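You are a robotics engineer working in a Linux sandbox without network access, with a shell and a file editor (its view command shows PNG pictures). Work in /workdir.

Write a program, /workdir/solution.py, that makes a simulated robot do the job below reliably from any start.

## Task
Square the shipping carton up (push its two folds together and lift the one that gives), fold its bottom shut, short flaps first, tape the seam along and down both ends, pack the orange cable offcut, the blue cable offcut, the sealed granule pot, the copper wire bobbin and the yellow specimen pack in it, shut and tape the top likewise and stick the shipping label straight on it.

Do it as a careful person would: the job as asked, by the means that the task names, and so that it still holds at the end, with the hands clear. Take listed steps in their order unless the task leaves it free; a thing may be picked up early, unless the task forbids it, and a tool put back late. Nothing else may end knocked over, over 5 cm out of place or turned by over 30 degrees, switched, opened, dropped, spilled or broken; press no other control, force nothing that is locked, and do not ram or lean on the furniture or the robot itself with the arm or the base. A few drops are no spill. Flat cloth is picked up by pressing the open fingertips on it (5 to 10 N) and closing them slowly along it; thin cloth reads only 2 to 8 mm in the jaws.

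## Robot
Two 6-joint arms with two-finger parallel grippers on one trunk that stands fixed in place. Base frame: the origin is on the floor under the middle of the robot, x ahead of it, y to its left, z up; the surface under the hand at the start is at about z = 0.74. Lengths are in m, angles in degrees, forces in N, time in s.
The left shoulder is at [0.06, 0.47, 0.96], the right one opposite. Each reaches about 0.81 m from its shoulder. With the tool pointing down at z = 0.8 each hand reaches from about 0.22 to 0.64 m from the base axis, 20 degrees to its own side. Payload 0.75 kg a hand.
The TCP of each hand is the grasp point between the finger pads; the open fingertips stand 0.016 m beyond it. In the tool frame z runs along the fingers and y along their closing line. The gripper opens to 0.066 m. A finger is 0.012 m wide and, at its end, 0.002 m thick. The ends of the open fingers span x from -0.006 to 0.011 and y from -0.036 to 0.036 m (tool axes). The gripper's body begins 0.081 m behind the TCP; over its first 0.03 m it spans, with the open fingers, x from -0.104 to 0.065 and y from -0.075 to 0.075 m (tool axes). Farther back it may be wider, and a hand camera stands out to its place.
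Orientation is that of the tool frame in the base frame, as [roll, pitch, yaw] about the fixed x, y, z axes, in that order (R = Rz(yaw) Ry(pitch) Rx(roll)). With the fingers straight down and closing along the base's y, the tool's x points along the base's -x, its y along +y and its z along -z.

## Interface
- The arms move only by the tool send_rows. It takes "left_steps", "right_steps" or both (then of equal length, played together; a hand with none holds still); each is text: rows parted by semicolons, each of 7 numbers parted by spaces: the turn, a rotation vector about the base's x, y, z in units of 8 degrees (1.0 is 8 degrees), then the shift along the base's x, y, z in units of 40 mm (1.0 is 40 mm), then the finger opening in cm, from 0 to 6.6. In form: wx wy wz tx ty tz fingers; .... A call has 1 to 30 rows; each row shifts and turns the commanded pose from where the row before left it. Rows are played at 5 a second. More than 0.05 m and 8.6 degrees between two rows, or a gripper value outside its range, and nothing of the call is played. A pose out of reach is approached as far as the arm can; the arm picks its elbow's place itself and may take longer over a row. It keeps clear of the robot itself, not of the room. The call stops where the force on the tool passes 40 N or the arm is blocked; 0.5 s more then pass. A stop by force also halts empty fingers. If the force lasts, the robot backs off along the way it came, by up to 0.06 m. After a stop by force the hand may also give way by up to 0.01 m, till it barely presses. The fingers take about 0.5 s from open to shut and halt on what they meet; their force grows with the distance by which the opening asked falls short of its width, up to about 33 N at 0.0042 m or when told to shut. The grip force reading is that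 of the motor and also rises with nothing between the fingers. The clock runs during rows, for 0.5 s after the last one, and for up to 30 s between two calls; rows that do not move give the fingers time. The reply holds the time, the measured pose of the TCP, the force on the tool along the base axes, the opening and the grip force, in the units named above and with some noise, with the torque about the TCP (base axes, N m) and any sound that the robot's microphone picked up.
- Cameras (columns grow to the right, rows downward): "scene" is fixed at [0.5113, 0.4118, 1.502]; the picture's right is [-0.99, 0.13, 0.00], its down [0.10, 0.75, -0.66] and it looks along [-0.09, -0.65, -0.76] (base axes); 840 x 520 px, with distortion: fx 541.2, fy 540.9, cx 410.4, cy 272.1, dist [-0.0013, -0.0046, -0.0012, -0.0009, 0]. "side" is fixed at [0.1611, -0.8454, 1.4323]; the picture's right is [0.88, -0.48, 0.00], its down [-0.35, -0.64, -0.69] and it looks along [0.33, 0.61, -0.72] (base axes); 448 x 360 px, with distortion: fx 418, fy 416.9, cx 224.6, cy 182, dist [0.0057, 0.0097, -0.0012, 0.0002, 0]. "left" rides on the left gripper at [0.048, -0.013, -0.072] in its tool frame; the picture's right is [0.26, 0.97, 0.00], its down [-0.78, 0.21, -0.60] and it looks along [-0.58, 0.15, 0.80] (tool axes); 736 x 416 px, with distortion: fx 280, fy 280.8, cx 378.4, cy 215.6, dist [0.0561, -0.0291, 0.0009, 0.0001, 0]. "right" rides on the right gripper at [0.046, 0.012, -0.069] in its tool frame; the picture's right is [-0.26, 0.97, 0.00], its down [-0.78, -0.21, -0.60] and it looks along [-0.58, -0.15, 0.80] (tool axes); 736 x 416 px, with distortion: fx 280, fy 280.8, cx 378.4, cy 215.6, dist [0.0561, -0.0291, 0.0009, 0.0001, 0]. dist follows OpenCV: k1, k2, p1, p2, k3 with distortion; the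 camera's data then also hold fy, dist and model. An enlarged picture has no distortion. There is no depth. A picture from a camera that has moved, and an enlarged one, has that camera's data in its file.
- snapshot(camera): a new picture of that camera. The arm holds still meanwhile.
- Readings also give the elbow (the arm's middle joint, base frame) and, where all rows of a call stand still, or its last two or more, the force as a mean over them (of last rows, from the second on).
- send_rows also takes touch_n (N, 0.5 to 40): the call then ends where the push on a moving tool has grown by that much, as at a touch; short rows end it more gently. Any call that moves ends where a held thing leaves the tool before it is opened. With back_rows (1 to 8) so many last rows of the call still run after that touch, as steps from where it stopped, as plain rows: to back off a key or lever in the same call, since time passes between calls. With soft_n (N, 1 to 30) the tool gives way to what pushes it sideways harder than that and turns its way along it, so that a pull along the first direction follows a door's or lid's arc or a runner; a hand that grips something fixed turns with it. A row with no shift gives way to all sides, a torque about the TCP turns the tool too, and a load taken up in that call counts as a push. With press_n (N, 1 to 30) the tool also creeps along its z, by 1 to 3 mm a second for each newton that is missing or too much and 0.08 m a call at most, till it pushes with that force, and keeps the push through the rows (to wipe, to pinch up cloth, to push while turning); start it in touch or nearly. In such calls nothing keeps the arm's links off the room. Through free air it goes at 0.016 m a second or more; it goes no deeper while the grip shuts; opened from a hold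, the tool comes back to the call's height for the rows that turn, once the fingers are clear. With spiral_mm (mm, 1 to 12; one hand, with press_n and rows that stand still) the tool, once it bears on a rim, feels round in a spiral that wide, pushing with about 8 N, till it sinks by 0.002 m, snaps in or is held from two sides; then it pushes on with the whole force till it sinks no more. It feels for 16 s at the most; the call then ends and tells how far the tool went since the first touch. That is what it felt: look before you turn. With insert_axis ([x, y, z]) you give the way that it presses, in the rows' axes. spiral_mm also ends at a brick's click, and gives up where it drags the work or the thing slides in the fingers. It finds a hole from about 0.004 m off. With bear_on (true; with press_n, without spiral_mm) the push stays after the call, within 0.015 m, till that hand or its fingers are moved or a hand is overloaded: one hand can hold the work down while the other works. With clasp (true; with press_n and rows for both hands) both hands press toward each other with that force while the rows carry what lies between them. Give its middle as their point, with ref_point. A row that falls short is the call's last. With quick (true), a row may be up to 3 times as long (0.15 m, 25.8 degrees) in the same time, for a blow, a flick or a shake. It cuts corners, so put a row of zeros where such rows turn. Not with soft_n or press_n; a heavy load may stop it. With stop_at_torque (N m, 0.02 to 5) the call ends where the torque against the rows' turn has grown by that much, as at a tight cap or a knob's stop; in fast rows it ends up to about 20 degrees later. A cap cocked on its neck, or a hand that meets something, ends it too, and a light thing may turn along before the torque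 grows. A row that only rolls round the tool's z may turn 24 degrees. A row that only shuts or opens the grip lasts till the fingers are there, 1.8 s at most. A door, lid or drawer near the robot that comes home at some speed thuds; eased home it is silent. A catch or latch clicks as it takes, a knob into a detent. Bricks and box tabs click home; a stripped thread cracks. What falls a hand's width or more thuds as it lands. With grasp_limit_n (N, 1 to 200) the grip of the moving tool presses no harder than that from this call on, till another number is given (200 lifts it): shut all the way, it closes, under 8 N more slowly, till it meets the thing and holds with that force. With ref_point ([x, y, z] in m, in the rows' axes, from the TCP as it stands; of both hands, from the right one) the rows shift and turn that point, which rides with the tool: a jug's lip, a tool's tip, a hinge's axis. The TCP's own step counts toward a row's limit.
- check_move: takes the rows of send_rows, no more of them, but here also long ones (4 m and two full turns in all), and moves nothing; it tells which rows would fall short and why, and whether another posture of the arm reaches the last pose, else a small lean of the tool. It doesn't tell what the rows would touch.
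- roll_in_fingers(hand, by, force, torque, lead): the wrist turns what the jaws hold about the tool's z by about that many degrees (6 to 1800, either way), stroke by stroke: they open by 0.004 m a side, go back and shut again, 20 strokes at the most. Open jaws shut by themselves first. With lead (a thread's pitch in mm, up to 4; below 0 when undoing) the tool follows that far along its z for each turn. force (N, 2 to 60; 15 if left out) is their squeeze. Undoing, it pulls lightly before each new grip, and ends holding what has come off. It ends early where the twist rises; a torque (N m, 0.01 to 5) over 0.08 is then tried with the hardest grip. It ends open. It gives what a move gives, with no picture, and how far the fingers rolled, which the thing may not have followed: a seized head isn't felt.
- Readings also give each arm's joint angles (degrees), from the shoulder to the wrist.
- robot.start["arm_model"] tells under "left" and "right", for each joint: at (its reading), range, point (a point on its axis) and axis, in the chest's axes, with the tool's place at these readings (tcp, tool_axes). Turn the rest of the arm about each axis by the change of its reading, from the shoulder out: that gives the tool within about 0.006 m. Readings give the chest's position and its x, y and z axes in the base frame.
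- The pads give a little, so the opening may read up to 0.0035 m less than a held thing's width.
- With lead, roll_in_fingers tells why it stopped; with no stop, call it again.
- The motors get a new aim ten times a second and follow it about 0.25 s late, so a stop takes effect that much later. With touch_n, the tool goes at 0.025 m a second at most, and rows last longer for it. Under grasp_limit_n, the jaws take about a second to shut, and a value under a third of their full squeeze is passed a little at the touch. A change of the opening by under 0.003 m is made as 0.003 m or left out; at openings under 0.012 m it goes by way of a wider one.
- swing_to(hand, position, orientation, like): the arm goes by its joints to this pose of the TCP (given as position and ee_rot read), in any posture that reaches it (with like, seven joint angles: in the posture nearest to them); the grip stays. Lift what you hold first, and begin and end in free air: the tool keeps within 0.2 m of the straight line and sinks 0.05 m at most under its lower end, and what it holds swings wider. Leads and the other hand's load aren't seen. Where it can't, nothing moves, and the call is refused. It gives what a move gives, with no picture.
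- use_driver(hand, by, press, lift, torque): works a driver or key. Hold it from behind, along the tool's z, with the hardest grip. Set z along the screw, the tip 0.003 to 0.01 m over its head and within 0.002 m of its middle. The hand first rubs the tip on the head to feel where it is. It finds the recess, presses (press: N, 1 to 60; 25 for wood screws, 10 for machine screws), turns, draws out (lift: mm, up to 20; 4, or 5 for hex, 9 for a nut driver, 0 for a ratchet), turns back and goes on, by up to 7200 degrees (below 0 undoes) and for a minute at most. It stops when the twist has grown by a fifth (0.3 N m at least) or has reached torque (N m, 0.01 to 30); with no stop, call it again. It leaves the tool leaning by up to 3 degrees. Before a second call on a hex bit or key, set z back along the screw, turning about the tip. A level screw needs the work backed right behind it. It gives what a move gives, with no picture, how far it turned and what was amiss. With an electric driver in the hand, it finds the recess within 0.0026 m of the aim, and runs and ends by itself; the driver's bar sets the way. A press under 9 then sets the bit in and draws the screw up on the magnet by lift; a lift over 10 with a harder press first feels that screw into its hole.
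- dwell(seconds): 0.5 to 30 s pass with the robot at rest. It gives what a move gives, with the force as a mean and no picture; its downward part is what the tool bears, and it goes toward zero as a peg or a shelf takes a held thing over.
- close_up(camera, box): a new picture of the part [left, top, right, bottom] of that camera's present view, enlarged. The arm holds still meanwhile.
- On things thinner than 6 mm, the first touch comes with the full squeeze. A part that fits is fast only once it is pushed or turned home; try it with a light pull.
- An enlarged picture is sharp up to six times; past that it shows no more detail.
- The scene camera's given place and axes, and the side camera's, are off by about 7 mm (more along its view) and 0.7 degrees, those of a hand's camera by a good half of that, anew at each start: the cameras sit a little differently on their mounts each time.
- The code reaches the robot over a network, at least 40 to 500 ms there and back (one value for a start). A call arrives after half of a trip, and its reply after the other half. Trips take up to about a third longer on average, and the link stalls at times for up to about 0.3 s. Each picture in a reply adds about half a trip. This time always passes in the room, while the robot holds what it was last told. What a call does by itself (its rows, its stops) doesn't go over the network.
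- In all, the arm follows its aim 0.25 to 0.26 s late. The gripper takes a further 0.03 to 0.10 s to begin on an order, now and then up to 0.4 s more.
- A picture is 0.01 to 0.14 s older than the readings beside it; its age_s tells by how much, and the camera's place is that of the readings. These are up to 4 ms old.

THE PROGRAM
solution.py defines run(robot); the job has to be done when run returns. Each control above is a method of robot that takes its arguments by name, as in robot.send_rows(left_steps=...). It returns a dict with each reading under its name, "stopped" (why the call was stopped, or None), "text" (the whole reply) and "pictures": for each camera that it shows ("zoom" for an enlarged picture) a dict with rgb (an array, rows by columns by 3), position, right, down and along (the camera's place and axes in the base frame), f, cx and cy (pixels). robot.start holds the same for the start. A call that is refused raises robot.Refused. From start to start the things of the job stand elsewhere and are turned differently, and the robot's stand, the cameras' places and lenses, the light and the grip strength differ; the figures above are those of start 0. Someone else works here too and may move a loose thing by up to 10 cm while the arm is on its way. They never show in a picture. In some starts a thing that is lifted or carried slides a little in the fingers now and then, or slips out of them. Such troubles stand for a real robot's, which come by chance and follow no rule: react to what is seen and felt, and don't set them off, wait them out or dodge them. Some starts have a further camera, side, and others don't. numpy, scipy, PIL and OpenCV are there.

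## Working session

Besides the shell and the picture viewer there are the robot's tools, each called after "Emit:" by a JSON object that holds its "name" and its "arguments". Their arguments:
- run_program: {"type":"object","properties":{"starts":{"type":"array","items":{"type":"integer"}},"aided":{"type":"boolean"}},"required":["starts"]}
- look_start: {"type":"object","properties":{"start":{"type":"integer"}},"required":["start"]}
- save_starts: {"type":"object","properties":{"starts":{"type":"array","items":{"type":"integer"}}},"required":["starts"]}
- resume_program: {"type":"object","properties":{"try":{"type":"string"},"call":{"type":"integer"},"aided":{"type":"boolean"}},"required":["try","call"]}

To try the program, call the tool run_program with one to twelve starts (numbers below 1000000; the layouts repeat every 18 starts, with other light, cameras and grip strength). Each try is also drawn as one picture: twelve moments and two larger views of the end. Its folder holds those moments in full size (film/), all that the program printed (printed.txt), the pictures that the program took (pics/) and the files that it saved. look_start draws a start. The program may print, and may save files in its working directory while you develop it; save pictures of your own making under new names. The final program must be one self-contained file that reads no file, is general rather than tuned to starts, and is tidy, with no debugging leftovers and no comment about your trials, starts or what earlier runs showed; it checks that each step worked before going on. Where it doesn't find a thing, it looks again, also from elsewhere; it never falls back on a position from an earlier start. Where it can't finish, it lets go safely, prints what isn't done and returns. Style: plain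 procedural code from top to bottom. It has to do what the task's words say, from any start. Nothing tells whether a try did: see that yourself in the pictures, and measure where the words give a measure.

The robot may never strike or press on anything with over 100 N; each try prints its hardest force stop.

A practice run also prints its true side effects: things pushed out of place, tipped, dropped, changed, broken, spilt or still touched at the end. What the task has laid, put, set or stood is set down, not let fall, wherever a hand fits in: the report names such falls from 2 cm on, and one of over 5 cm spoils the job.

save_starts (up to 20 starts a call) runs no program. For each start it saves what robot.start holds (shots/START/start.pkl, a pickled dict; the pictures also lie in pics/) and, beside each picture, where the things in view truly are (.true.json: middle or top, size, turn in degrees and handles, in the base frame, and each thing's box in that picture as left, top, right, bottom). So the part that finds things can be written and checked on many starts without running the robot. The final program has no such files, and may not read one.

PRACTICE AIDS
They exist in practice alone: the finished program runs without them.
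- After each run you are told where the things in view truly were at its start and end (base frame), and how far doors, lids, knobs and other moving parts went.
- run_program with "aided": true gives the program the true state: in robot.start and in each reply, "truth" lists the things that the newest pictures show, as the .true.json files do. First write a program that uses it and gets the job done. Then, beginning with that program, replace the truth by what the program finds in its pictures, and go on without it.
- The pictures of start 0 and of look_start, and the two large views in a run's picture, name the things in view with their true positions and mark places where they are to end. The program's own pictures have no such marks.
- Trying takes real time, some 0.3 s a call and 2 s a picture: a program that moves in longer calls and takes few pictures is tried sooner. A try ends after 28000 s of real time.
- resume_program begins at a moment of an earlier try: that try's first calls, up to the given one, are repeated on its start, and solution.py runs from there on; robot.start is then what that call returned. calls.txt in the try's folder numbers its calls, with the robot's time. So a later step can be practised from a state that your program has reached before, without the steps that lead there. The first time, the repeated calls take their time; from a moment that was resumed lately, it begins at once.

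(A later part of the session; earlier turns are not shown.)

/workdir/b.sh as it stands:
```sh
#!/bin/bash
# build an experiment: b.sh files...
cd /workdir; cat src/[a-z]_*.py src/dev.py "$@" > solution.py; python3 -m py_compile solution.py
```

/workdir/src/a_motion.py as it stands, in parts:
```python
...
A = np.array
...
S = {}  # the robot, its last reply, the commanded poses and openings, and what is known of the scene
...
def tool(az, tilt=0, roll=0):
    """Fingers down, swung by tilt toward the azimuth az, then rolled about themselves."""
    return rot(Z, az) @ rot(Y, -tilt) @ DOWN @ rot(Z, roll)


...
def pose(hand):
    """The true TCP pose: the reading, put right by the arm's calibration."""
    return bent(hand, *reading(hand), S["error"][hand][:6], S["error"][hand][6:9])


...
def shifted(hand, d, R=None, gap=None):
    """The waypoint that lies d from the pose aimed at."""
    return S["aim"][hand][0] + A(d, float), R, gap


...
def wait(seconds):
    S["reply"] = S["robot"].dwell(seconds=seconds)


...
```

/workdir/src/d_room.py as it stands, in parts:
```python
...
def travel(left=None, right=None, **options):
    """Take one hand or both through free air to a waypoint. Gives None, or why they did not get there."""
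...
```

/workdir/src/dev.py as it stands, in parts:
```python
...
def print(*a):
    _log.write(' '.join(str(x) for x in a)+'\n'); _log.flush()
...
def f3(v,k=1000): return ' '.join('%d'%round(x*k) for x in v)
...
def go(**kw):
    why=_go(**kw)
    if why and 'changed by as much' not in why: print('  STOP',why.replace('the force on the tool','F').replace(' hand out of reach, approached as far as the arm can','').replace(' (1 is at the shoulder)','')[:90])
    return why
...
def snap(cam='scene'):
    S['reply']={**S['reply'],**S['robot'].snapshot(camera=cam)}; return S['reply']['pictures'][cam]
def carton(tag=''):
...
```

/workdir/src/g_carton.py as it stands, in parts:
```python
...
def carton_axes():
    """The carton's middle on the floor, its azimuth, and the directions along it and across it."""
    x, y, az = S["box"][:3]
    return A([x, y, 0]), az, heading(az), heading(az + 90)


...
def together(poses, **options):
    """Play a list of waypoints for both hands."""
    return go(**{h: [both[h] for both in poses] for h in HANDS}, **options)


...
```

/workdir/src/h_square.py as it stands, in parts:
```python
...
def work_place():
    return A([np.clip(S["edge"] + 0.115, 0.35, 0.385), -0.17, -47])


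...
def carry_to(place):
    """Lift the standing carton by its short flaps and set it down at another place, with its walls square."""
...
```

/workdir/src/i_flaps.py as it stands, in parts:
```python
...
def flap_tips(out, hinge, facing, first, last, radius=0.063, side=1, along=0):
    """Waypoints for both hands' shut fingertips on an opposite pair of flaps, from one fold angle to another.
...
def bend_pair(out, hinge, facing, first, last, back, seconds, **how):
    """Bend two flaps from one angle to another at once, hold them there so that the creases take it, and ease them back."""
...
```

```bash
cd /workdir && cat src/f_items.py src/g_carton.py
```

```text
# ---------------------------------------------------------------- moving the items

TIPS_ABOVE_FOOT = {ORANGE: 0.003, BLUE: 0.003, POT: 0.018, BOBBIN: 0.012, PACK: 0.009}
ANY_TILT = range(-40, 41, 10)


def item_gap(name):
    return min(OPEN, ITEMS[name][2] + 0.016)


def hold_on(name, place, R):
    """The TCP pose that holds an item at its place with this orientation."""
    tips = TIPS_ABOVE_FOOT[name] + item_gap(name) / 2 * abs(R[2, 1]) + 0.008 * abs(R[2, 0])
    middle = at_height(place, TABLE + max(tips + 0.008, ITEMS[name][3] / 2))
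    return tip_at(middle + R[:, 2] * (TABLE + tips - middle[2]) / R[2, 2], R)[:2]


def usable(hand, name, p, R, cloud):
    return reaches(hand, p, R) and reaches(hand, p - 0.07 * R[:, 2], R) and room(p, R, item_gap(name), cloud) > 0.005


def holds(hand, name, place, cloud, tilts=ANY_TILT):
    """The orientations in which a hand can take an item at a place, the most upright first."""
    _, length, width, _ = ITEMS[name]
    out = azimuth(at_height(place, 0) - SHOULDER[hand])
    azimuths = out + np.arange(0, 360, 20) if length == width else (place[2], place[2] + 180)
    leans = (0, -10, 10, -20, 20) if "cable" in name else (0, -8, 8) if name == PACK else (0,)
    ways = sorted(product(azimuths, tilts, leans), key=lambda w: abs(w[1]) + 1.5 * abs(w[2]) + abs(wrap(w[0] - out)) / 20)
    for az, tilt, lean in ways:
        R = rot(heading(az), lean) @ tool(az, tilt)
        if usable(hand, name, *hold_on(name, place, R), cloud):
            yield R


def plan_move(hand, name, spots):
    """An orientation to take an item in, and the first of the spots (x, y, azimuth) where it can be set down from that hold."""
    place, cloud = S["at"][name], obstacles(name)
    for R in islice(holds(hand, name, place, cloud), 30):
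        for spot in spots():
            if usable(hand, name, *hold_on(name, spot, rot(Z, spot[2] - place[2]) @ R), cloud):
                return R, spot
    return None, None


def has(hand, name):
    return abs(opening(hand) - ITEMS[name][2] + 0.002) < 0.008


def let_go(hand, gap=OPEN, away=None):
    """Open the fingers and draw them back, or some other way."""
    S["load"].pop(hand, None)
    grip(hand, gap)
    move(hand, shifted(hand, -0.05 * S["aim"][hand][1][:, 2] + 0.02 * Z if away is None else away), step=0.02)


def take(hand, name, R):
    """Look at an item once more, grip it and lift it a little; true if it is in the fingers."""
    was = S["at"][name]
    eye = raised(hand, at_height(was, TABLE + 0.02) - 0.13 * R[:, 2] + 0.04 * R[:, 0], R, 0.89)
    if not seek(name, [look_from(hand, *eye)], was):
        search(name)
    now = S["at"][name]
    now[2] = was[2] if name in (POT, BOBBIN) else was[2] + wrap(now[2] - was[2], 180)
    p, R = hold_on(name, now, rot(Z, now[2] - was[2]) @ R)
    above = p - 0.045 * R[:, 2]
    if np.linalg.norm((now - was) * [1, 1, 0.001]) > 0.012 or travel(**{hand: (above, R, item_gap(name))}):
        return False
    settle(**{hand: (above, R)})
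    touch(hand, p - above, 12)
    if pose(hand)[0][2] < p[2] + 0.008:
        grip(hand, 0)
        p, R = pose(hand)
        if has(hand, name) and not move(hand, shifted(hand, Z * 0.03), step=0.012) and has(hand, name):
            S["load"][hand] = (S["clouds"].pop(name) - p) @ R
            S["held"] = (at_height(now, TABLE + ITEMS[name][3] / 2) - p) @ R
            return True
    let_go(hand, item_gap(name))
    return False


def holding_at(name, spot, R, floor):
    """The TCP position at which the held item stands on a spot."""
    return at_height(spot, floor + ITEMS[name][3] / 2) - R @ S["held"]


def set_down(hand, name, spot, R):
    """Carry the item that the hand holds to a spot on the table and set it down there; true if it got there."""
    p = holding_at(name, spot, R, TABLE)
    if not travel(**{hand: (p + Z * 0.03, R)}) and has(hand, name):
        settle(**{hand: (p + Z * 0.03, R)})
        touch(hand, -Z * 0.033, 12)
    there = has(hand, name) and np.linalg.norm(pose(hand)[0] - p) < 0.018
    if has(hand, name) and not there:
        touch(hand, -Z * 0.25, 12)
    let_go(hand, item_gap(name))
    note(name, spot)
    return there


def move_item(hand, name, spots):
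    """Move an item to one of the spots. False if this hand finds no way to."""
    for _ in range(7):
        R, spot = plan_move(hand, name, spots)
        if R is None:
            return False
        turn = spot[2] - S["at"][name][2]
        if take(hand, name, R):
            if set_down(hand, name, spot, rot(Z, turn) @ R):
                return True
            search(name)
    raise Failed("the %s could not be moved" % name)


def free_spots(name, wanted, y_range, also=lambda spot: True):
    """A function that lists the free places on the table for an item, nearest to the wanted one first."""
    def spots():
        tree, az = cKDTree(obstacles(name)[:, :2]), S["at"][name][2]
        grid = plan_grid((S["edge"] + 0.03, 0.6), y_range, 0, 0.02).reshape(-1, 3)[:, :2]
        found, foot = 0, filled(item_corners(name) * [1, 1, 0], 0.02)
        for x, y in grid[np.argsort(np.linalg.norm(grid - wanted, axis=1))]:
            for turn in (0, 30, -30, 60, -60, 90, -90, 120, -120, 150, -150, 180):
                points = frame(x, y, az + turn)(foot)[:, :2]
                inside = (points.min(0) > (S["edge"] + 0.025, y_range[0])).all() and points[:, 1].max() < y_range[1]
                if inside and tree.query(points)[0].min() > 0.032 and also((x, y, az + turn)):
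                    yield A([x, y, az + turn])
                    found += 1
            if found > 60:
                return
    return spots


def press_on(hand, name, gap, points):
    """The most upright orientation in which a hand's fingertips can press on a thing at all these points, or None."""
    cloud = obstacles(name)
    for tilt, turn in product(range(0, 56, 5), (0, -15, -30, 15)):
        R = tool(azimuth(points[0] - SHOULDER[hand]) + turn, tilt)
        if margin([(hand, tip_at(p, R, gap)) for p in points], cloud) > 0.01:
            return R
    return None


def give(hand, p):
    """How far a hand's command has to lie below a surface at p for each newton of push."""
    return 0.005 * np.linalg.norm((p - SHOULDER[hand])[:2]) ** 2


def draw_near(hand, name):
    """Draw an item that a hand cannot grip toward its shoulder, under the fingertips."""
    top = at_height(S["at"][name], TABLE + ITEMS[name][3] + 0.004)
    ways = [0.07 * heading(azimuth(SHOULDER[hand] - top) + turn) for turn in (0, 20, -20, 40, -40, 70, -70)]
    way = max(ways, key=lambda d: min(0.02, *(apart(S["clouds"][name] + k * d, obstacles(name)) for k in (0.5, 1))))
    R = press_on(hand, name, 0.015, [top, top + way])
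    if R is None or travel(**{hand: tip_at(top + Z * 0.025, R, 0.015)}):
        raise Failed("the %s is out of reach" % name)
    settle(**{hand: tip_at(top + Z * 0.025, R)})
    move(hand, *(tip_at(p - Z * 4 * give(hand, p), R) for p in (top, top + way)), step=0.006)
    move(hand, shifted(hand, Z * 0.06), step=0.02)
    note(name, S["at"][name] + way)


def hand_over(name, giver, taker, tilts=ANY_TILT):
    """Put an item where both hands reach it."""
    for _ in range(3):
        cloud = obstacles(name)
        spots = free_spots(name, (0.3, 0), (-0.1, 0.2), lambda spot: any(R is not None for R in holds(taker, name, spot, cloud, tilts)))
        if move_item(giver, name, spots):
            return travel(**{giver: REST[giver]})
        draw_near(giver, name)
    raise Failed("the %s is out of reach" % name)


def on_table():
    return [name for name in ITEMS if name not in S["packed"]]


def check_items():
    """See whether the items still lie where they did."""
    views = [look_from("left", (0.27, y, 1.12), tool(0)) for y in (0.1, 0.24)]
    for name in [name for name in on_table() if not seek(name, views, S["at"][name])]:
        if not seek(name, [look_from("left", *vantage("left", around(S["at"][name], 0.1), slope=65))], S["at"][name]):
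            search(name)


def clear_table(y_from):
    """Put the items that lie to the right of y_from, where the carton will be handled, farther left."""
    for _ in range(4):
        check_items()
        in_the_way = sorted((name for name in on_table() if (S["clouds"][name][:, :2] < (0.58, y_from)).all(1).any()), key=lambda name: -S["at"][name][1])
        if not in_the_way:
            return
        for name in in_the_way:
            if not move_item("left", name, free_spots(name, (0.38, 0.3), (y_from + 0.02, S["side"] - 0.03))):
                travel(left=REST["left"])
                hand_over(name, "right", "left")
    raise Failed("there is no room for the carton")


# ---------------------------------------------------------------- the carton

HALF_LENGTH, HALF_WIDTH, HALF_HEIGHT, FLAP = 0.1235, 0.0885, 0.0505, 0.085
MIDDLE = {"lying": TABLE + HALF_WIDTH, "bottom up": TABLE + 0.136, "upright": TABLE + 0.0555}
# S["box"] holds x, y, the azimuth of its length, how far its walls are out of square, and how far its upper flaps are folded in:
# the short ones ahead and behind, the long ones on the left and on the right


def carton_parts(box, stance):
    """The corners of the carton's body and of its flaps."""
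    x, y, az, skew = box[:4]
    along, across = X * HALF_LENGTH, heading(90 + skew) * HALF_WIDTH
    parts = [A([a * along + b * across + c * Z * HALF_HEIGHT for a, b, c in product((1, -1), repeat=3)])]
    for up, angles in ((Z, box[4:]), (-Z, [0] * 4 * (stance != "upright"))):
        for (out, side), angle in zip(((along, across), (-along, across), (across, along), (-across, along)), angles):
            tip = FLAP * (up * cos(angle) - unit(out) * sin(angle))
            parts.append(A([out + up * (HALF_HEIGHT + 0.002 * sin(angle)) + k * tip + j * (side - 0.003 * unit(side)) for k in (0, 1) for j in (1, -1)]))
    return [frame(x, y, az, MIDDLE[stance])(part @ rot(X, 90 * (stance == "lying")).T) for part in parts]


def note_carton(box, stance=None):
    S["box"], S["stance"] = A(box, float), stance or S["stance"]
    body, *flaps = carton_parts(S["box"], S["stance"])
    faces = [body[[0, 1, 2, 3]], body[[4, 5, 6, 7]], body[[0, 1, 4, 5]], body[[2, 3, 6, 7]], *flaps]
    S["clouds"]["carton"] = np.concatenate([np.linspace(np.linspace(a, b, 16), np.linspace(c, d, 16), 16).reshape(-1, 3) for a, b, c, d in faces])
    S["clouds"].pop("flat", None)


def carton_axes():
    """The carton's middle on the floor, its azimuth, and the directions along it and across it."""
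    x, y, az = S["box"][:3]
    return A([x, y, 0]), az, heading(az), heading(az + 90)


def best_fit(views, shape, guess, spread):
    """Fit a shape near a guess and, unless its outline agrees well, from other places up to 0.1 m off. None if none agrees."""
    best = (0.55, None)
    for dx, dy in sorted(product((0, 0.07, -0.07), repeat=2), key=np.linalg.norm):
        x, _, agree = fit(views, shape, guess + np.r_[dx, dy, np.zeros(len(guess) - 2)], spread, (36, 24, 16, 10, 6, 4, 3))
        best = max(best, (agree[:, 0].sum() / max(60, agree[:, 1].sum()), x), key=lambda tried: tried[0])
        if best[0] > 0.75:
            break
    S["agreement"] = best[0]
    return best[1]


def see_carton(hands=HANDS, loose=15):
    """Look at the carton and note its pose and how its flaps stand; they may be as many degrees from their noted angles as loose says."""
    for turn, slope in ((0, 50), (25, 60), (-25, 40)):
        travel(**{h: vantage(h, S["clouds"]["carton"], {"left": -75, "right": 80}[h] + turn, slope) for h in hands})
        box = best_fit([look(h) for h in hands], lambda x: [("card", carton_parts(x, S["stance"]))], S["box"], [0.03, 0.03, 10, 6] + [loose] * 4)
        if box is not None:
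            return note_carton(box)
    raise Failed("the carton was not found")


def see_flat():
    for turn, slope in ((0, 62), (25, 50), (-25, 70)):
        views = [look_from("right", *vantage("right", S["clouds"]["flat"], 20 + turn, slope))]
        flat = best_fit(views, flat_shape, S["at"]["flat"], (0.03, 0.03, 10))
        if flat is not None:
            return note("flat", flat)
    raise Failed("the flat carton was not found")


# ---------------------------------------------------------------- holding it between both hands

STEEP_TILT, LOW_TILT, SPLAY = 40, 80, 30
OFF_MIDDLE = 0.023  # how far from the middle of its walls' height the carton is clasped to be turned over
SQUEEZE, LAG = 0.006, 0.01  # how far into its wall each hand is sent at first; how far the two together are to stay behind that


def clasp_on(point, az, tilt, spin, clear=-SQUEEZE):
    """Waypoints that put the open fingertips of both hands at the carton's end walls, on either side of a point."""
    poses = {}
    for hand, inward, R in (("left", heading(az), tool(az, tilt, -spin)), ("right", -heading(az), tool(az + 180, max(tilt, LOW_TILT), spin))):
        poses[hand] = tip_at(point - inward * (HALF_LENGTH + clear), R, OPEN)
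    return poses


def together(poses, **options):
    """Play a list of waypoints for both hands."""
    return go(**{h: [both[h] for both in poses] for h in HANDS}, **options)


def carry(keys):
    """Clasp the carton at the first of some poses, each given as for clasp_on, carry it through the others and let go."""
    if travel(**clasp_on(*keys[0], 0.022)):
        raise Failed("the hands could not get to the carton's ends")
    settle(**clasp_on(*keys[0], 0.022))
    squeeze = SQUEEZE
    together([clasp_on(*keys[0])], step=0.005, hold=1)
    legs = [np.linspace(a, b, int(np.abs((b - a) / [0.012, 0.012, 0.012, 3, 4, 6]).max()) + 2) for a, b in zip(*[[np.r_[key] for key in keys[k:]] for k in (0, 1)])]
    for way in [part for leg in legs for part in np.array_split(leg[1:], len(leg) // 9 + 1)]:
        lag = sum(sign * (S["aim"][h][0] - pose(h)[0]) @ heading(way[0][3]) for h, sign in zip(HANDS, (1, -1)))
        squeeze = np.clip(squeeze + (LAG - lag) / 2.5, 0.003, 0.012); dbg(way,lag,squeeze)
        if together([clasp_on(k[:3], *k[3:], -squeeze) for k in way]):
            drop = min(fingertips(h)[2] for h in HANDS) - keys[-1][0][2]
            go(**{h: [shifted(h, -Z * drop)] for h in HANDS}, step=0.008)
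            break
    apart_by = unit(at_height(fingertips("left") - fingertips("right"), 0)) * 0.03
    go(left=[shifted("left", apart_by)], right=[shifted("right", -apart_by)], step=0.006)
    for h in HANDS:
        rebase(h)
```

```bash
cd /workdir && cat src/h_square.py src/i_flaps.py src/j_tape.py src/k_pack.py
```

```text
# ---------------------------------------------------------------- squaring the carton up

FOLD, SHORT_WALL = 0.2055, 0.17  # from the flat carton's middle to its folds; from a fold to the next crease
GYRATION = 0.125  # of the flat carton, on the table
LYING_CLASP, FLIP_HEIGHT = TABLE + 0.13, TABLE + 0.23


def knife(p, az, tilt, gap, finger=1):
    """The waypoint with one finger above the other and the lower one's tip at p, or with finger -1 the upper one's."""
    R = max((tool(az, tilt, roll) for roll in (90, -90)), key=lambda R: -R[0, 0])
    return tip_at(p + R[:, 1] * np.sign(R[2, 1]) * finger * (gap / 2 + 0.001), R, gap)


def at_folds(flat, clear, z):
    """Waypoints that put the shut left hand at the left fold, and the slightly open right hand at the right one."""
    middle, reach = at_height(flat, z), heading(flat[2]) * (FOLD + clear)
    return {"left": knife(middle - reach, flat[2], 40, 0), "right": knife(middle + reach, flat[2] + 180, 35, 0.013)}


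def tube_of(flat, skew=0):
    """The carton that a flat one opens into."""
    return np.r_[flat[:2] - heading(flat[2])[:2] * (0.085 + HALF_WIDTH * sin(skew)), flat[2], skew, 0, 0, 0, 0]


def squaring_place():
    """The place for the flat carton that leaves most room for opening it and turning it over."""
    cloud = obstacles("flat", *ITEMS)
    tree = cKDTree(cloud)

    def worth(flat):
        point = at_height(tube_of(flat), LYING_CLASP)
        poses = [*at_folds(flat, 0.015, TABLE + 0.02).items(), *clasp_on(point, flat[2], 90, 90, 0.025).items(),
                 *clasp_on(at_height(point, FLIP_HEIGHT), flat[2], 90, 180).items()]
        swept = np.concatenate([frame(*flat)(flat_rim), frame(*flat)(leaning)])
        least = min(tree.query(swept)[0].min(), flat[0] - S["edge"] - 0.035, margin(poses, cloud), 0.025)
        return least - 0.03 * np.linalg.norm((flat - [0.35, -0.3, -90]) * [1, 1, 0.004])

    flat_rim = filled(FLAT, 0.03)
    leaning = A([(-FOLD - k * lean, t, k) for t in np.linspace(-0.137, 0.137, 10) for k in np.arange(0, 0.13, 0.02) for lean in (0, 0.5, 1)])
    return max(map(A, product(np.arange(0.32, 0.43, 0.015), np.arange(-0.36, -0.14, 0.02), (-96, -90, -84))), key=worth)


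def drag_plan(flat, goal):
    """Where on the flat carton to press, in which orientation, and to which pose to draw it next.

    Drawn at a point beside the line of its middle it turns; a turn may so need a longer way than the goal asks for."""
    cloud = obstacles("flat", "platform")
    for share, turn, extra, ahead in product((1, 0.7, 0.4), (1, 0.5, 0), (0, 0.03, -0.03, 0.06, -0.06, 0.1), (0.03, 0, 0.07, -0.03)):
        step = (goal - flat) * [share, share, turn] + Y * extra
        way = np.linalg.norm(step[:2]) + 1e-6
        spot = A([ahead, -GYRATION ** 2 * np.radians(step[2]) / way, 0.011]) @ rot(Z, azimuth(step) - flat[2] - step[2] / 2).T
        if (np.abs(spot[:2]) < (0.15, 0.09)).all() and apart(frame(*flat + step)(filled(FLAT, 0.02)), cloud) > 0.01:
            R = press_on("right", "flat", OPEN, [frame(*at)(spot) for at in (flat, flat + step)])
            if R is not None:
                return spot, R, flat + step
    raise Failed("there is no room to draw the flat carton")


def drag_flat(goal):
    """Slide the flat carton to its place under the fingertips."""
    for tries in range(8):
        see_flat()
        flat = S["at"]["flat"]
        if np.linalg.norm((flat - goal) * [1, 1, 0.0025]) < 0.012 + 0.002 * tries:
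            return
        spot, R, target = drag_plan(flat, goal)
        way = [tip_at(frame(*at)(spot) - Z * 7 * give("right", frame(*at)(spot)), rot(Z, at[2] - (flat[2] + target[2]) / 2) @ R, OPEN) for at in (flat, target)]
        travel(right=(at_height(way[0][0], TABLE + 0.055), *way[0][1:]))
        move("right", *way, step=0.008, turn=2); print('  spot',f3(spot),'to',f3(target[:2]),'%d'%target[2])
        move("right", shifted("right", at_height(S["aim"]["right"][0] - pose("right")[0], 0)), step=0.004)
        move("right", shifted("right", Z * 0.06), step=0.02)
        note("flat", target)
    raise Failed("the flat carton could not be drawn to where both hands reach it")


def open_flat():
    """Push the folds together and lift the right one, over and past the upright, since the creases spring back."""
    flat = S["at"]["flat"]
    e = heading(flat[2])
    travel(**at_folds(flat, 0.015, TABLE + 0.025))
    settle(**at_folds(flat, 0.015, TABLE + 0.025))
    together([at_folds(flat, 0.015, TABLE - 0.002)], step=0.006)
    go(left=[shifted("left", e * 0.017 - Z * 0.002)], right=[shifted("right", -e * 0.019)], step=0.004)
    show('push')
    start, hinge = pose("right")[0], at_height(flat, TABLE + 0.007) + e * (FOLD - SHORT_WALL - 0.004)

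    def swing(w):
        return e * cos(w) + Z * sin(w)

    def on_top(first, last, depth):
        """The upper fingertip presses on the top wall, so that the carton cannot slide away; the lower finger lies behind the fold."""
        return [knife(hinge + SHORT_WALL * swing(w) - 0.024 * e - depth * Z, flat[2] + 180, np.interp(w, (84, 130), (35, 12)), 0.032, -1)
                for w in np.linspace(first, last, int(abs(last - first) / 2) + 1)]

    move("right", *[(start + SHORT_WALL * (swing(w) - swing(2)) - 0.006 * swing(w),) for w in range(4, 75, 2)]); show(74,'right')
    p, R = S["aim"]["right"]
    move("right", *[(p + R[:, 1] * np.sign(R[2, 1]) * (gap - 0.013) / 2, R, gap) for gap in (0.019, 0.025, 0.032)], hold=2); show('fork','right')
    depth = 0.004 + 15 * give("right", hinge)
    move("right", *on_top(84, 84, depth), step=0.004, hold=2); show(80,'right')
    move("left", shifted("left", -e * 0.06 + Z * 0.03), shifted("left", -e * 0.14 + Z * 0.1), step=0.025); show('gone','right')
    move("right", *on_top(84, 133, depth)); show(136,'right')
    wait(25)
    move("right", *on_top(133, 90, 0.006)); show(90,'right')
    move("right", shifted("right", Z * 0.04 + e * 0.03), step=0.006)
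    note_carton(tube_of(flat), "lying")
    see_carton(loose=2)


# ---------------------------------------------------------------- turning it over and moving it

def work_place():
    return A([np.clip(S["edge"] + 0.115, 0.35, 0.385), -0.17, -47])


def standing_place(y, keys):
    """A place near y for the carton to stand squarely before the robot, with room for the hands at the clasps that keys gives for it."""
    cloud = obstacles("carton", *ITEMS)

    def worth(place):
        body = filled(carton_parts(np.r_[place, np.zeros(5)], "upright")[0], 0.03)
        hands = margin([pair for key in keys(place) for pair in clasp_on(*key, 0.015).items()], cloud)
        return min(hands, apart(body, cloud), place[0] - S["edge"] - 0.06, 0.025) - 0.05 * np.linalg.norm(place[:2] - [work_place()[0], y])

    return max((A([x, y + dy, -90]) for x in np.arange(0.3, 0.4, 0.015) for dy in np.arange(-0.08, 0.11, 0.02)), key=worth)


def stand_bottom_up():
    """Clasp the lying carton and turn its bottom flaps up."""
    centre, az, e, n = carton_axes()
    rise = LYING_CLASP - MIDDLE["lying"]

    def standing(place):
        return [(at_height(place, z) + X * rise, -90, 90, 180) for z in (FLIP_HEIGHT, MIDDLE["bottom up"] + OFF_MIDDLE - 0.002)]

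    place, point = standing_place(-0.17, standing), at_height(centre, LYING_CLASP) - e * rise * sin(S["box"][3]) - n * OFF_MIDDLE
    carry([(point, az, 90, 90), *((at_height(point, FLIP_HEIGHT), az, 90, spin) for spin in (90, 180)), *standing(place)])
    note_carton(np.r_[place, S["box"][3], 0, 0, 0, 0], "bottom up")
    see_carton(loose=3)


def flap_grips(box, splay, gap, lift=0):
    """Waypoints that put both hands' fingers astride the upper short flaps, with these bent outward by splay."""
    grips = {}
    for hand, side in (("left", -1), ("right", 1)):
        out = side * heading(box[2] + box[3])
        hinge = at_height(box, carton_top() - 0.006 + lift) + side * heading(box[2]) * (HALF_LENGTH - 0.002)
        R = max((tool(azimuth(-out), SPLAY, roll) for roll in (90, -90)), key=lambda R: -R[0, 0])
        grips[hand] = tip_at(hinge + 0.06 * (Z * cos(splay[hand]) + out * sin(splay[hand])), R, gap)
    return grips


def carry_to(place):
    """Lift the standing carton by its short flaps and set it down at another place, with its walls square."""
    for _ in range(4):
        box, goal, splayed = S["box"][:4], np.r_[place, 0], {h: SPLAY for h in HANDS}
        now = {"left": -S["box"][5], "right": -S["box"][4]}
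        travel(**flap_grips(box, now, OPEN, 0.05))
        settle(**flap_grips(box, now, OPEN, 0.05))
        together([flap_grips(box, now, OPEN), flap_grips(box, splayed, 0.04), flap_grips(box, splayed, 0)], step=0.008, hold=4)
        print('  gaps',*['%.1f'%(opening(h)*1e3) for h in HANDS])
        way = [flap_grips(box + (goal - box) * k, splayed, 0, 0.02) for k in np.linspace(0, 1, 9)]
        together([*way, flap_grips(goal, splayed, 0, -0.001)], step=0.008, turn=3, hold=1)
        together([flap_grips(goal, splayed, 0.06)] * 3 + [flap_grips(goal, splayed, 0.06, 0.06)], step=0.015)
        note_carton(np.r_[goal, -SPLAY / 2, -SPLAY / 2, S["box"][6:]])
        see_carton(loose=10)
        if np.linalg.norm((S["box"][:4] - goal) * [1, 1, 0.003, 0.004]) < 0.022:
            return
    raise Failed("the carton could not be put in place")


def stand_upright():
    """Slide the carton round until it stands squarely before the robot, clasp it and turn its taped bottom down."""
    def turning(place):
        high, start, end = [at_height(place, z) for z in (FLIP_HEIGHT - 0.01, MIDDLE["bottom up"] - OFF_MIDDLE, MIDDLE["upright"] + OFF_MIDDLE - 0.002)]
        return [(start, place[2], LOW_TILT, 180), (high, place[2], 90, 180), (high, place[2], 90, 0), (end, place[2], LOW_TILT, 0)]

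    place = standing_place(-0.22, turning)
    clear_table(place[1] + 0.31); print('  place',place)
    for _ in range(4):
        if np.linalg.norm((S["box"][:3] - place) * [1, 1, 0.003]) < 0.022:
            break
        carry([(at_height(at, MIDDLE["bottom up"]), at[2], STEEP_TILT, 0) for at in (S["box"], place)])
        note_carton(np.r_[place, S["box"][3:]])
        see_carton(loose=3)
    carry(turning(S["box"][:3]))
    note_carton(np.r_[S["box"][:3], -S["box"][3], 0, 0, 0, 0], "upright")
    see_carton(loose=5)


# ---------------------------------------------------------------- the flaps

def carton_top():
    return MIDDLE[S["stance"]] + HALF_HEIGHT + 0.003


def flap_tips(out, hinge, facing, first, last, radius=0.063, side=1, along=0):
    """Waypoints for both hands' shut fingertips on an opposite pair of flaps, from one fold angle to another.

    The right hand takes the flap that lies toward out; hinge is the hinges' distance from the middle and their depth below the top.
    The fingers lie on the flaps' outer faces, or with side -1 on their inner faces."""
    middle = at_height(S["box"], carton_top() - hinge[1]) + along
    return {h: [tip_at(middle + way * hinge[0] + radius * (Z * cos(t) - way * sin(t)) + side * 0.004 * (Z * sin(t) + way * cos(t)), facing(h, t), 0)
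                for t in np.linspace(first, last, int(abs(last - first) / 6) + 2)] for h, way in (("right", out), ("left", -out))}


def bend_pair(out, hinge, facing, first, last, back, seconds, **how):
    """Bend two flaps from one angle to another at once, hold them there so that the creases take it, and ease them back."""
    ready = {h: way[0] for h, way in flap_tips(out, hinge, facing, first, last, **how).items()}
    travel(**{h: (p + Z * 0.05, R, gap) for h, (p, R, gap) in ready.items()})
    together([ready], step=0.015)
    if not go(**flap_tips(out, hinge, facing, first, last, **how)):
        show('bent')
        wait(seconds)
        go(**flap_tips(out, hinge, facing, last, back, **how))
    go(left=[shifted("left", Z * 0.08 - out * 0.03)], right=[shifted("right", Z * 0.08 + out * 0.03)])


def fold_short_flaps():
    _, az, e, _ = carton_axes()

    def facing(hand, t):
        return tool(az, np.interp(t, (90, 135), (36, 24))) if hand == "left" else tool(az + 180, 18)

    bend_pair(e, (0.12, 0.006), facing, min(S["box"][4:6]) - 22, 140, 70, 25)
    note_carton(np.r_[S["box"][:4], 90, 90, S["box"][6:]])
    see_carton()


def fold_long_flaps():
    _, az, _, n = carton_axes()
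    bend_pair(-n, (0.0865, 0.002), lambda hand, t: tool(az - 38, 48) if hand == "left" else tool(az + 127, 40), min(S["box"][6:]) - 28, 98, 35, 5, radius=0.066)
    note_carton(np.r_[S["box"][:6], 53, 53])
    see_carton()


# ---------------------------------------------------------------- the tape gun

GUN_GRIP, GUN_TILT, GUN_HANG = 0.052, 25, 52  # where on its handle it is taken, at what tilt, and how far it then swings in the fingers
FIRST_LEAN, LAST_LEAN = 61, -68  # of the gun on the two end walls


def gun_in_hand(x):
    """The gun's origin and axes in the tool frame, from how far it has swung and twisted, and slid along its three axes."""
    G = rot(Z, 180) @ rot(Y, x[0]) @ DOWN @ rot(Z, x[1])
    return A([0.002, 0, -0.009]) - G @ (A([GUN_GRIP - 0.004, 0, 0]) + x[2:5]), G


def roller_at(p, forward, lean):
    """The waypoint that puts the gun's roller at p, its nose leaning that far from straight down toward the way it goes."""
    origin, G = gun_in_hand(S["gun"])
    nose, roll = forward * sin(lean) - Z * cos(lean), -forward * cos(lean) - Z * sin(lean)
    R = np.stack([nose, roll, np.cross(nose, roll)], 1) @ G.T
    return p - R @ (origin + G @ ROLLER), R


def gun_grip(place, tilt):
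    return at_height(frame(*place)(X * GUN_GRIP), TABLE + 0.021), tool(place[2], tilt, 180)


def take_gun():
    for _ in range(4):
        was = S["at"][GUN]
        if not seek(GUN, [look_from("right", *vantage("right", S["clouds"][GUN], was[2], 70))]):
            search(GUN)
        p, R = gun_grip(S["at"][GUN], GUN_TILT)
        travel(right=(p - 0.05 * R[:, 2], R, 0.045))
        settle(right=(p - 0.05 * R[:, 2], R))
        if not touch("right", 0.05 * R[:, 2], 12):
            grip("right", 0, hold=4)
            move("right", shifted("right", Z * 0.1, tool(S["at"][GUN][2], 35, 180)), step=0.006, turn=1)
            move("right", shifted("right", Z * 0.08), step=0.012, hold=2)
            if 0.015 < opening("right") < 0.027:
                S["gun"] = A([GUN_HANG, 0, 0, 0, 0], float)
                origin, G = gun_in_hand(S["gun"])
                S["load"]["right"] = origin + np.concatenate([filled(part, 0.025) for part in (HANDLE, ROLL, NOSE)]) @ G.T
                del S["clouds"][GUN]
                return
        let_go("right", 0.045)
    raise Failed("the tape gun could not be taken")


def put_gun_back():
    """Nose first, so that it swings level in the fingers as it comes down."""
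    place = S.setdefault("gun home", S["at"][GUN])
    p, R = gun_grip(place, 33)
    travel(right=(p + Z * 0.1, R))
    move("right", (p + Z * 0.002,), step=0.006, hold=2)
    let_go("right", 0.045)
    note(GUN, place)


def see_gun():
    """Hold the gun over the seam and measure, looking along the seam, how it hangs in the fingers."""
    centre, az, e, _ = carton_axes()
    travel(right=roller_at(at_height(centre, carton_top() + 0.1) + e * 0.03, -e, 0))

    def shape(x):
        (p, R), (origin, G) = pose("right"), gun_in_hand(x)
        return [("tape", [p + (origin + part @ G.T) @ R.T for part in (ROLL, BAND)])]

    whole = pose("right")[0] + S["load"]["right"] @ pose("right")[1].T
    for turn, slope in ((0, 15), (15, 30), (-15, 25)):
        view = look_from("left", *vantage("left", whole, az + turn, slope))
        x, _, agree = fit([view], shape, S["gun"], (8, 0.7, 0.006, 0.002, 0.004), (30, 20, 12, 8, 5, 3))
        if agree[0, 0] > max(14, 0.25 * agree[0, 1]):
            S["gun"] = x
            return
    raise Failed("the tape gun was not seen in the hand")


def tape_seam():
    """Run the tape up the far end, along the seam and down the near end, while the left hand holds the flaps and the carton."""
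    centre, az, e, n = carton_axes()
    top, wall = at_height(centre, carton_top()), HALF_LENGTH + ROLLER_RADIUS

    def roller(along, up, lean, press=0):
        """A waypoint for the roller; press is in newtons, downward."""
        p = top + e * along + Z * up
        return roller_at(p - press * give("right", p) * (1.3 * Z + 0.3 * n), -e, lean)

    def roll(*points, step=0.004):
        move("right", *(roller(*point) for point in points), step=step, turn=3, hold=1)
        where(points[-1])

    def holding(along, press):
        return top + e * along - Z * (0.002 + press * give("left", top + e * along))

    def hold_down(R, gap):
        travel(left=tip_at(top + Z * 0.075, R, gap))
        move("left", tip_at(holding(0, 15), R), step=0.006, hold=1); show('hold','left')

    def stick_to_wall(side, up, lean):
        """Push the roller on an end wall until the tape is heard to unroll, and a little more; gives where it is then aimed."""
        S["heard"] = ""
        for depth in np.arange(0.008, 0.025, 0.004):
            roll((side * (wall - depth), up, lean), step=0.003)
            if "rip" in S["heard"]:
                break
        return side * (wall - depth - 0.005)

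    travel(right=roller(wall + 0.02, -0.04, FIRST_LEAN))
    settle(right=roller(wall + 0.02, -0.04, FIRST_LEAN))
    hold_down(tool(az, 48), OPEN)
    at = stick_to_wall(1, -0.04, FIRST_LEAN)
    roll((at, -0.046, FIRST_LEAN), (at, 0.02, FIRST_LEAN), step=0.003)
    move("left", tip_at(holding(-0.07, 11), tool(az, 48)), step=0.008)
    roll((wall, 0.04, 50), (0.104, 0.035, 0), step=0.008)
    settle(right=roller(0.104, 0.035, 0))
    roll((0.104, ROLLER_RADIUS, 0, 14))
    roll((0.04, ROLLER_RADIUS, 0, 14))
    move("left", shifted("left", Z * 0.07), shifted("left", Z * 0.1 + n * 0.16))
    roll((-0.04, ROLLER_RADIUS, 0, 14), (-0.118, ROLLER_RADIUS, -5, 14))
    roll((-0.125, 0.03, -10), (-wall - 0.014, 0.015, LAST_LEAN), step=0.008)
    hold_down(tool(-90, 48), 0)
    roll((-wall - 0.014, -0.018, LAST_LEAN))
    at = stick_to_wall(-1, -0.018, LAST_LEAN)
    roll((at, -0.055, LAST_LEAN), step=0.003)
    roll((-wall - 0.03, -0.045, -50), (-wall - 0.04, 0.08, -25), step=0.008)
    move("left", shifted("left", Z * 0.07), shifted("left", Z * 0.1 + n * 0.16))
    note_carton(np.r_[S["box"][:4], 90, 90, 90, 90])


# ---------------------------------------------------------------- packing

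FLOOR = TABLE + 0.008
# where each item goes, along the carton and across it, and the hand's azimuth against the carton's, its tilt and its lean;
# the tall ones stand in the middle, clear of the short flaps
PACKING = {ORANGE: (-0.018, 0.044, 0, 0, 22), BLUE: (-0.018, -0.044, 0, 0, -22), POT: (0, 0, 0, 0, 0),
           BOBBIN: (0.052, 0, 180, -10, 0), PACK: (-0.072, 0, 0, -20, 0)}


def packing_pose(name):
    centre, az, e, n = carton_axes()
    along, across, turn, tilt, lean = PACKING[name]
    R = rot(e, lean) @ tool(az + turn, tilt)
    return holding_at(name, centre + e * along + n * across, R, FLOOR), R


def put_in(name):
    """Lower the item that the right hand holds into the carton and let go; true if it got there."""
    for _ in range(3):
        p, R = packing_pose(name)
        travel(right=(p + Z * 0.21, R))
        see_carton(["left"], 5)
        p, R = packing_pose(name)
        if not has("right", name):
            break
        move("right", (p + Z * 0.21, R), (p + Z * 0.135,), step=0.015)
        settle(right=(p + Z * 0.135, R))
        move("right", (p + Z * 0.05,), step=0.008); show('in','right')
        if pose("right")[0][2] < p[2] + 0.058:
            touch("right", -Z * 0.05, 12); show('down','right')
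        if pose("right")[0][2] < p[2] + 0.018:
            there = has("right", name)
            let_go("right", item_gap(name), Z * 0.21)
            return there
        move("right", (p + Z * 0.21,), step=0.02)
    if has("right", name):
        raise Failed("the %s would not go into the carton" % name)
    let_go("right", OPEN, Z * 0.02)
    return False


def pack(name):
    """The left hand passes an item to the right one, which reaches into the carton."""
    tilts = [PACKING[name][3]]
    for _ in range(8):
        R = next(holds("right", name, S["at"][name], obstacles(name), tilts), None)
        if R is None:
            travel(right=REST["right"])
            hand_over(name, "left", "right", tilts)
            continue
        travel(left=REST["left"])
        if take("right", name, R):
            if put_in(name):
                return S["packed"].append(name)
            search(name)
    raise Failed("the %s could not be packed" % name)
```

```bash
cd /workdir && cat src/dev.py dev/gun2.py dev/s1.py; cat dev/lg.sh dev/marks.sh dev/pp.py
```

```text
# ================================================================ DEV ONLY
import glob, pickle, copy, time, traceback
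np.set_printoptions(precision=4, suppress=True, linewidth=200)
_log=open('log.txt','w'); _hist={}
def print(*a):
    _log.write(' '.join(str(x) for x in a)+'\n'); _log.flush()
def _key(): r=S['reply']; return (r['time_s'],tuple(r['left_position']),tuple(r['right_position']))
class _R:
    def __init__(s,r): s._r=r; s.start=r.start; s.Refused=r.Refused
    def __getattr__(s,n):
        f=getattr(s._r,n)
        def g(**k):
            r=f(**k); m=re.search(r'heard: .*',r.get('text',''))
            if m: print("    ~",m.group(0)[7:90].strip())
            return r
        return g
def init(robot):
    begin(_R(robot))
    if robot.start['time_s']>0:
        best=(9,None,None); k=_key()
        for f in sorted(glob.glob('/workdir/runs/*/state2.pkl')):
            for kk,v in pickle.load(open(f,'rb')).items():
                d=abs(kk[0]-k[0])*0.001+np.abs(A(kk[1])-k[1]).max()+np.abs(A(kk[2])-k[2]).max()
                if d<=best[0]: best=(d,f,v)
        S.update(best[2])
        S.setdefault('packed',[])
        print('resumed',best[1][14:-11],'%.4f'%best[0],S.get('stage'))
def mark(tag=''):
    S['reply']=S['robot'].dwell(seconds=0.5); S['stage']=tag
    _hist[_key()]=copy.deepcopy({k:v for k,v in S.items() if k not in('robot','reply')}); pickle.dump(_hist,open('state2.pkl','wb')); print('MARK',tag,'t=',S['reply']['time_s'])
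def f3(v,k=1000): return ' '.join('%d'%round(x*k) for x in v)
def show(tag,hs=HANDS,q=False):
    r=S['reply']
    print(' ',tag,*[f"{h[0]}({f3(fingertips(h))}) e({f3(pose(h)[0]-S['aim'][h][0])}) F({f3(r[h+'_contact_force'],1)})"+(f" q({f3(np.delete(r[h+'_joint angles'],2),1)})" if q else '') for h in ([hs] if isinstance(hs,str) else hs)])
_go=go
def go(**kw):
    why=_go(**kw)
    if why and 'changed by as much' not in why: print('  STOP',why.replace('the force on the tool','F').replace(' hand out of reach, approached as far as the arm can','').replace(' (1 is at the shoulder)','')[:90])
    return why
def truth(name):
    for t in S['reply'].get('truth',[]):
        if t['name']==name: return t
def snap(cam='scene'):
    S['reply']={**S['reply'],**S['robot'].snapshot(camera=cam)}; return S['reply']['pictures'][cam]
def carton(tag=''):
    o={}
    for t in S['reply'].get('truth',[]):
        n=t['name'].replace('shipping carton','').strip()
        if 'carton' in t['name'] and 'now' in t:
            k=''.join(w[0] for w in n.split()); v=t['now']
            if k=='bw': v=180-v
            if k[1]=='w': k='W'
            o[k[:2]]='%s=%.0f'%(k[:2],v)
        elif t['name']=='shipping carton': o['A']="C(%s) yaw%d"%(f3(t['centre']),t['yaw'])
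        elif n=='inside top' and t['centre'][2]>0.84: o['B']='M(%s)'%f3(t['centre'])
    print('   T',tag,' '.join(o[k] for k in sorted(o,key=lambda k:k[::-1]) if not o[k].endswith(('=0','=-0','=1','=-1'))))
def wall():
    for t in S['reply'].get('truth',[]):
        if t['name'].endswith(('left wall','right wall')): return t['now']
        if t['name'].endswith('back wall'): return 180-t['now']
def cframe():
    if truth('shipping carton') is None: snap('scene')
    if truth('shipping carton') is None: snap('side')
    t=truth('shipping carton'); c=A(t['centre']); c[2]=TABLE; a=t['yaw']; return c,a,heading(a),heading(a+90)
def zoomat(cam,P,half):
    if cam in HANDS or 'cam'+cam not in S: S['cam'+cam]={k:A(v) for k,v in snap(cam).items() if k!='rgb'}
    p=S['cam'+cam]; d=A(P)-p['position']; z=d@p['along']; c=A([p['f']*(d@p['right'])/z+p['cx'],p['f']*(d@p['down'])/z+p['cy']]); r=half*p['f']/np.linalg.norm(d)
    S['reply']={**S['reply'],**S['robot'].close_up(camera=cam,box=[int(b) for b in(max(0,c[0]-r*1.6),max(0,c[1]-r),c[0]+r*1.6,c[1]+r)])}
def chk(h,w,tag=''):
    q,D=joints_for(h,w[0],w[1]); print('  ik',tag,h[0],'D=%.3f'%D,f3(q,1),'' if reaches(h,w[0],w[1]) else 'NO')

_looks=[]; _look=look; S_TRUTH={}
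def look(camera):
    r=S['robot'].snapshot(camera=camera); v=view_of(camera,r['pictures'][camera])
    for t in r.get('truth',[]): S_TRUTH[t['name']]=t
    S['reply']={**S['reply'],'truth':r.get('truth',[])}
    _looks.append(dict(camera=camera,at=np.round(v['given'][0],4),reply={k:x for k,x in S['reply'].items() if k not in('pictures','text')},tag=S.get('tag',''),error=dict(S['error']),grey=dict(S['grey']),extra=copy.deepcopy({k:S[k] for k in('box','gun','flat') if k in S})))
    pickle.dump(_looks,open('looks.pkl','wb')); return v

def wrapf(name,after=None):
    f=globals()[name]
    def g(*a,**k):
        S['tag']=name if name!='survey' else 'survey'; t=time.process_time(); r=f(*a,**k)
        if after: after(a,r)
        return r
    globals()[name]=g
def _box(a,r): print('  BOX',S['stance'],f3(S['box'][:2]),f3(S['box'][2:],1),'agree %.2f'%S['agreement']); carton()
def _flat(a,r):
    t=S_TRUTH.get('shipping carton'); print('  FLAT',f3(S['at']['flat'][:2]),'%.1f'%S['at']['flat'][2],'true',f3((A(t['centre'])+0.085*heading(t['yaw']))[:2]) if t else '',t and t['yaw'])
def _surv(a,r): print('  edge %.3f'%S['edge'],'leaflet',S['at'].get('leaflet'))
wrapf('see_carton',_box); wrapf('see_flat',_flat); wrapf('survey',_surv); wrapf('search',lambda a,r:print('  searched',a[0]))
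wrapf('take',lambda a,r:print('  [%d] take'%S['reply']['time_s'],a[0],a[1][:10],r,'tilt %d'%np.degrees(np.arccos(min(1,-a[2][2,2]))),'gap %.1f'%(opening(a[0])*1e3)))
wrapf('set_down',lambda a,r:print('  set',a[0],f3(a[2][:2]),'%d'%a[2][2],r)); wrapf('move_item')
wrapf('touch',lambda a,r:r and print('    touched',a[0],f3(fingertips(a[0])),'F',f3(S['reply'][a[0]+'_contact_force'],1)))
def stages(robot,steps):
    init(robot); names=[n for n,_ in steps]; first=names.index(S['stage'])+1 if S.get('stage') in names else 0
    for n,f in steps[first:]:
        try: f()
        except Failed as e: print('FAILED',n,e); snap('scene'); return
        except Exception: print('CRASH',traceback.format_exc()[-700:]); return
        mark(n)
def true_gun():
    for cam in('side','left','scene','right'):
        if truth('red tape gun') is None: snap(cam)
    t=truth('red tape gun'); p,R=pose('right'); R=R@rot(Z,180)
    h=R.T@(A(t['handles'][0])-p); d=R.T@(A(t['centre'])-A(t['handles'][0]))
    a=np.degrees(np.arctan2(d[2],-d[0])); s=np.degrees(np.arcsin(d[1]/np.linalg.norm(d)))-10.3
    o,G=gun_in_hand(A([a,s,0,0,0])); return np.r_[a,s,G.T@(o-rot(Z,180)@h)]
WHERE=True
def where(cmd):
    c,a,e,n=carton_axes(); Q=rot(Z,a); p,R=pose('right'); h,G=gun_in_hand(S['gun']); top=at_height(c,carton_top())
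    txt='  cmd %d %d %d | est %s F %s'%(cmd[0]*1e3,cmd[1]*1e3,cmd[2],f3((p+R@(h+G@ROLLER)-top)@Q),f3(A(S['reply']['right_contact_force'])@Q,1))
    if WHERE and 'truth' in S['robot'].start:
        x=true_gun(); h,G=gun_in_hand(x); t=truth('shipping carton')
        if t is None: snap('scene'); t=truth('shipping carton')
        a=t['yaw']; Q=rot(Z,a); tc=A(t['centre']); tc=tc+Q[:,1]*0.0865*np.sign((c-tc)@Q[:,1]); u=R@G[:,0]
        txt+=' | true %s phi %d a %d tw %d box %s %d'%(f3((p+R@(h+G@ROLLER)-at_height(tc,top[2]))@Q),np.degrees(np.arctan2(-u@heading(a),-u[2])),x[0],x[1],f3(tc[:2]),a)
    print(txt)
def mark2(t): pass
def tape_pics():
    c,a,e,n=carton_axes(); top=at_height(c,carton_top()); S['tag']='tape'
    look_from('left',*vantage('left',around(top-e*0.1,0.06)+Z*(top[2]-TABLE-0.04),a,35)); look_from('right',*vantage('right',around(top+e*0.1,0.06)+Z*(top[2]-TABLE-0.04),a+180,35))
DBG=False
def dbg(way,lag,sq):
    if DBG: snap('scene'); t=truth('shipping carton inside top'); print('   c',f3(way[0][:3]),f3(way[0][3:],1),'lag %d sq %d'%(lag*1e3,sq*1e3),t and (f3(t['centre']),t['yaw'],t.get('tilt')))
def inside():
    c,a,e,n=carton_axes(); S['tag']='inside'; look_from('right',*vantage('right',around(c,0.09),-90 if abs(a+90)<20 else a,82))
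    print('   IN',*['%s(%s)'%(k.split()[-1][:3],f3(A(t['centre']-c-Z*TABLE)@rot(Z,a))) for k in ITEMS for t in [truth(k)] if t and np.linalg.norm((t['centre']-c)[:2])<0.14]); carton()
def creep():
    _, az, e, _ = carton_axes()
    f=lambda hand,t: tool(az, np.interp(t, (90, 135), (36, 24))) if hand == "left" else tool(az + 180, 18)
    global wait; w0=wait
    for k,first in((1,None),(3,60)):
        wait=lambda s:[w0(30) for _ in range(k)]
        bend_pair(e, (0.12, 0.006), f, first or min(S["box"][4:6]) - 22, 132, 70, 25); w0(5); snap('scene'); carton('rest')
    wait=w0; note_carton(np.r_[S["box"][:4], 85, 85, S["box"][6:]]); see_carton()
def plan(): S['goal']=squaring_place(); print('goal',S['goal']); clear_table(max(0.03,S['goal'][1]+FOLD+0.14))
STEPS=[('survey',survey),('cleared',plan),('dragged',lambda:drag_flat(S['goal'])),('opened',open_flat),('stood',stand_bottom_up),('atwork',lambda:carry_to(work_place())),
 ('shorts',fold_short_flaps),('longs',fold_long_flaps),('gun',take_gun),('seen',lambda:(see_gun(),print(S['gun']))),('taped',tape_seam),('back',put_gun_back),('pics',lambda:(see_carton(),tape_pics())),('upright',stand_upright),*[('p'+k.split()[0],lambda k=k:(pack(k),inside())) for k in ITEMS],('atwork2',lambda:(carry_to(work_place()),inside())),('shorts2',creep),('longs2',fold_long_flaps)]
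_s0=show
def show(t,*a):
    _s0(t,*a)
    if t in(136,'bent'): snap('scene'); carton()
def run(robot): stages(robot,STEPS)
#!/bin/bash
for d in "$@"; do for f in /workdir/runs/$d*/log.txt; do echo "== $(basename $(dirname $f))"; sed -n "/${FROM:-.}/,\$p" $f | tr '\n' '~' | sed 's/~   T/ T/g; s/  */ /g' | tr '~' '\n' | cut -c1-${W:-220}; done; done
#!/bin/bash
# marks.sh run-dir...: call numbers of the marks
for d in "$@"; do python3 - "$d" <<'P'
import sys,re,glob
d=glob.glob('/workdir/runs/'+sys.argv[1]+'*')[0]
calls=[l for l in open(d+'/calls.txt') if 'dwell' in l]
o=[]
for l in open(d+'/log.txt'):
    if l.startswith('MARK'):
        t=float(l.split()[-1]); c=min(calls,key=lambda c:min(abs(float(x)-t) for x in re.findall(r'[\d.]+',c)[1:2])); o.append(l.split()[1]+'='+re.findall(r'\d+',c)[0])
print(d.split('/')[-1],*o)
P
done
import sys; exec(open('dev/vt.py').read())
V=[v for v in loadrun(sys.argv[1]) if sys.argv[2] in v['tag']]
print([os.path.basename(v['file']) for v in V])
cv2.imwrite('/tmp/a.png',np.hstack([cv2.imread(v['file'])[::-1,::-1][100:,100:650] for v in V[:2]]))
```

```bash
cd /workdir && cat > dev/f1.py <<'E'
def jamtest():
    _, az, e, n = carton_axes()
    f=lambda hand,t: tool(az, np.interp(t, (90, 135), (36, 24))) if hand == "left" else tool(az + 180, 18)
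    g=lambda hand, t: tool(az - 38, 48) if hand == "left" else tool(az + 127, 40)
    first=min(S["box"][4:6]) - 22; l0=min(S["box"][6:]) - 28
    for last in (126,131,135,139,143):
        bend_pair(e, (0.12, 0.006), f, first, last, 70, 15); first=55
        snap('scene'); carton('rest0'); wait(5); snap('scene'); carton('rest5')
        tips=lambda a,b: flap_tips(-n,(0.0865,0.002),g,a,b,radius=0.066)
        ready={h:w[0] for h,w in tips(l0,l0).items()}
        travel(**{h:(p+Z*0.05,R,gap) for h,(p,R,gap) in ready.items()}); together([ready],step=0.015); go(**tips(l0,5))
        ok=True
        for t in range(5,50,8):
            go(**tips(t,t+8),hold=2); snap('scene'); carton(t+8)
            lag=[(pose(h)[0]-S['aim'][h][0])@n*s for h,s in (('left',1),('right',-1))]; F=[A(S['reply'][h+'_contact_force'])@n*s for h,s in (('left',1),('right',-1))]
            print('     lag',f3(lag),'F',f3(F,1))
            if sum(F)>45: ok=False; break
        go(**tips(t+8,-15)); go(left=[shifted("left", Z * 0.08 + n * 0.03)], right=[shifted("right", Z * 0.08 - n * 0.03)])
        snap('scene'); carton('after')
        if ok: break
STEPS=[s for s in STEPS if s[0] in('upright',)]+[('atwork3',lambda:carry_to(work_place())),('jam',jamtest)]
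E
./b.sh dev/gun2.py dev/s1.py dev/f1.py
```

```text
(no output)
```

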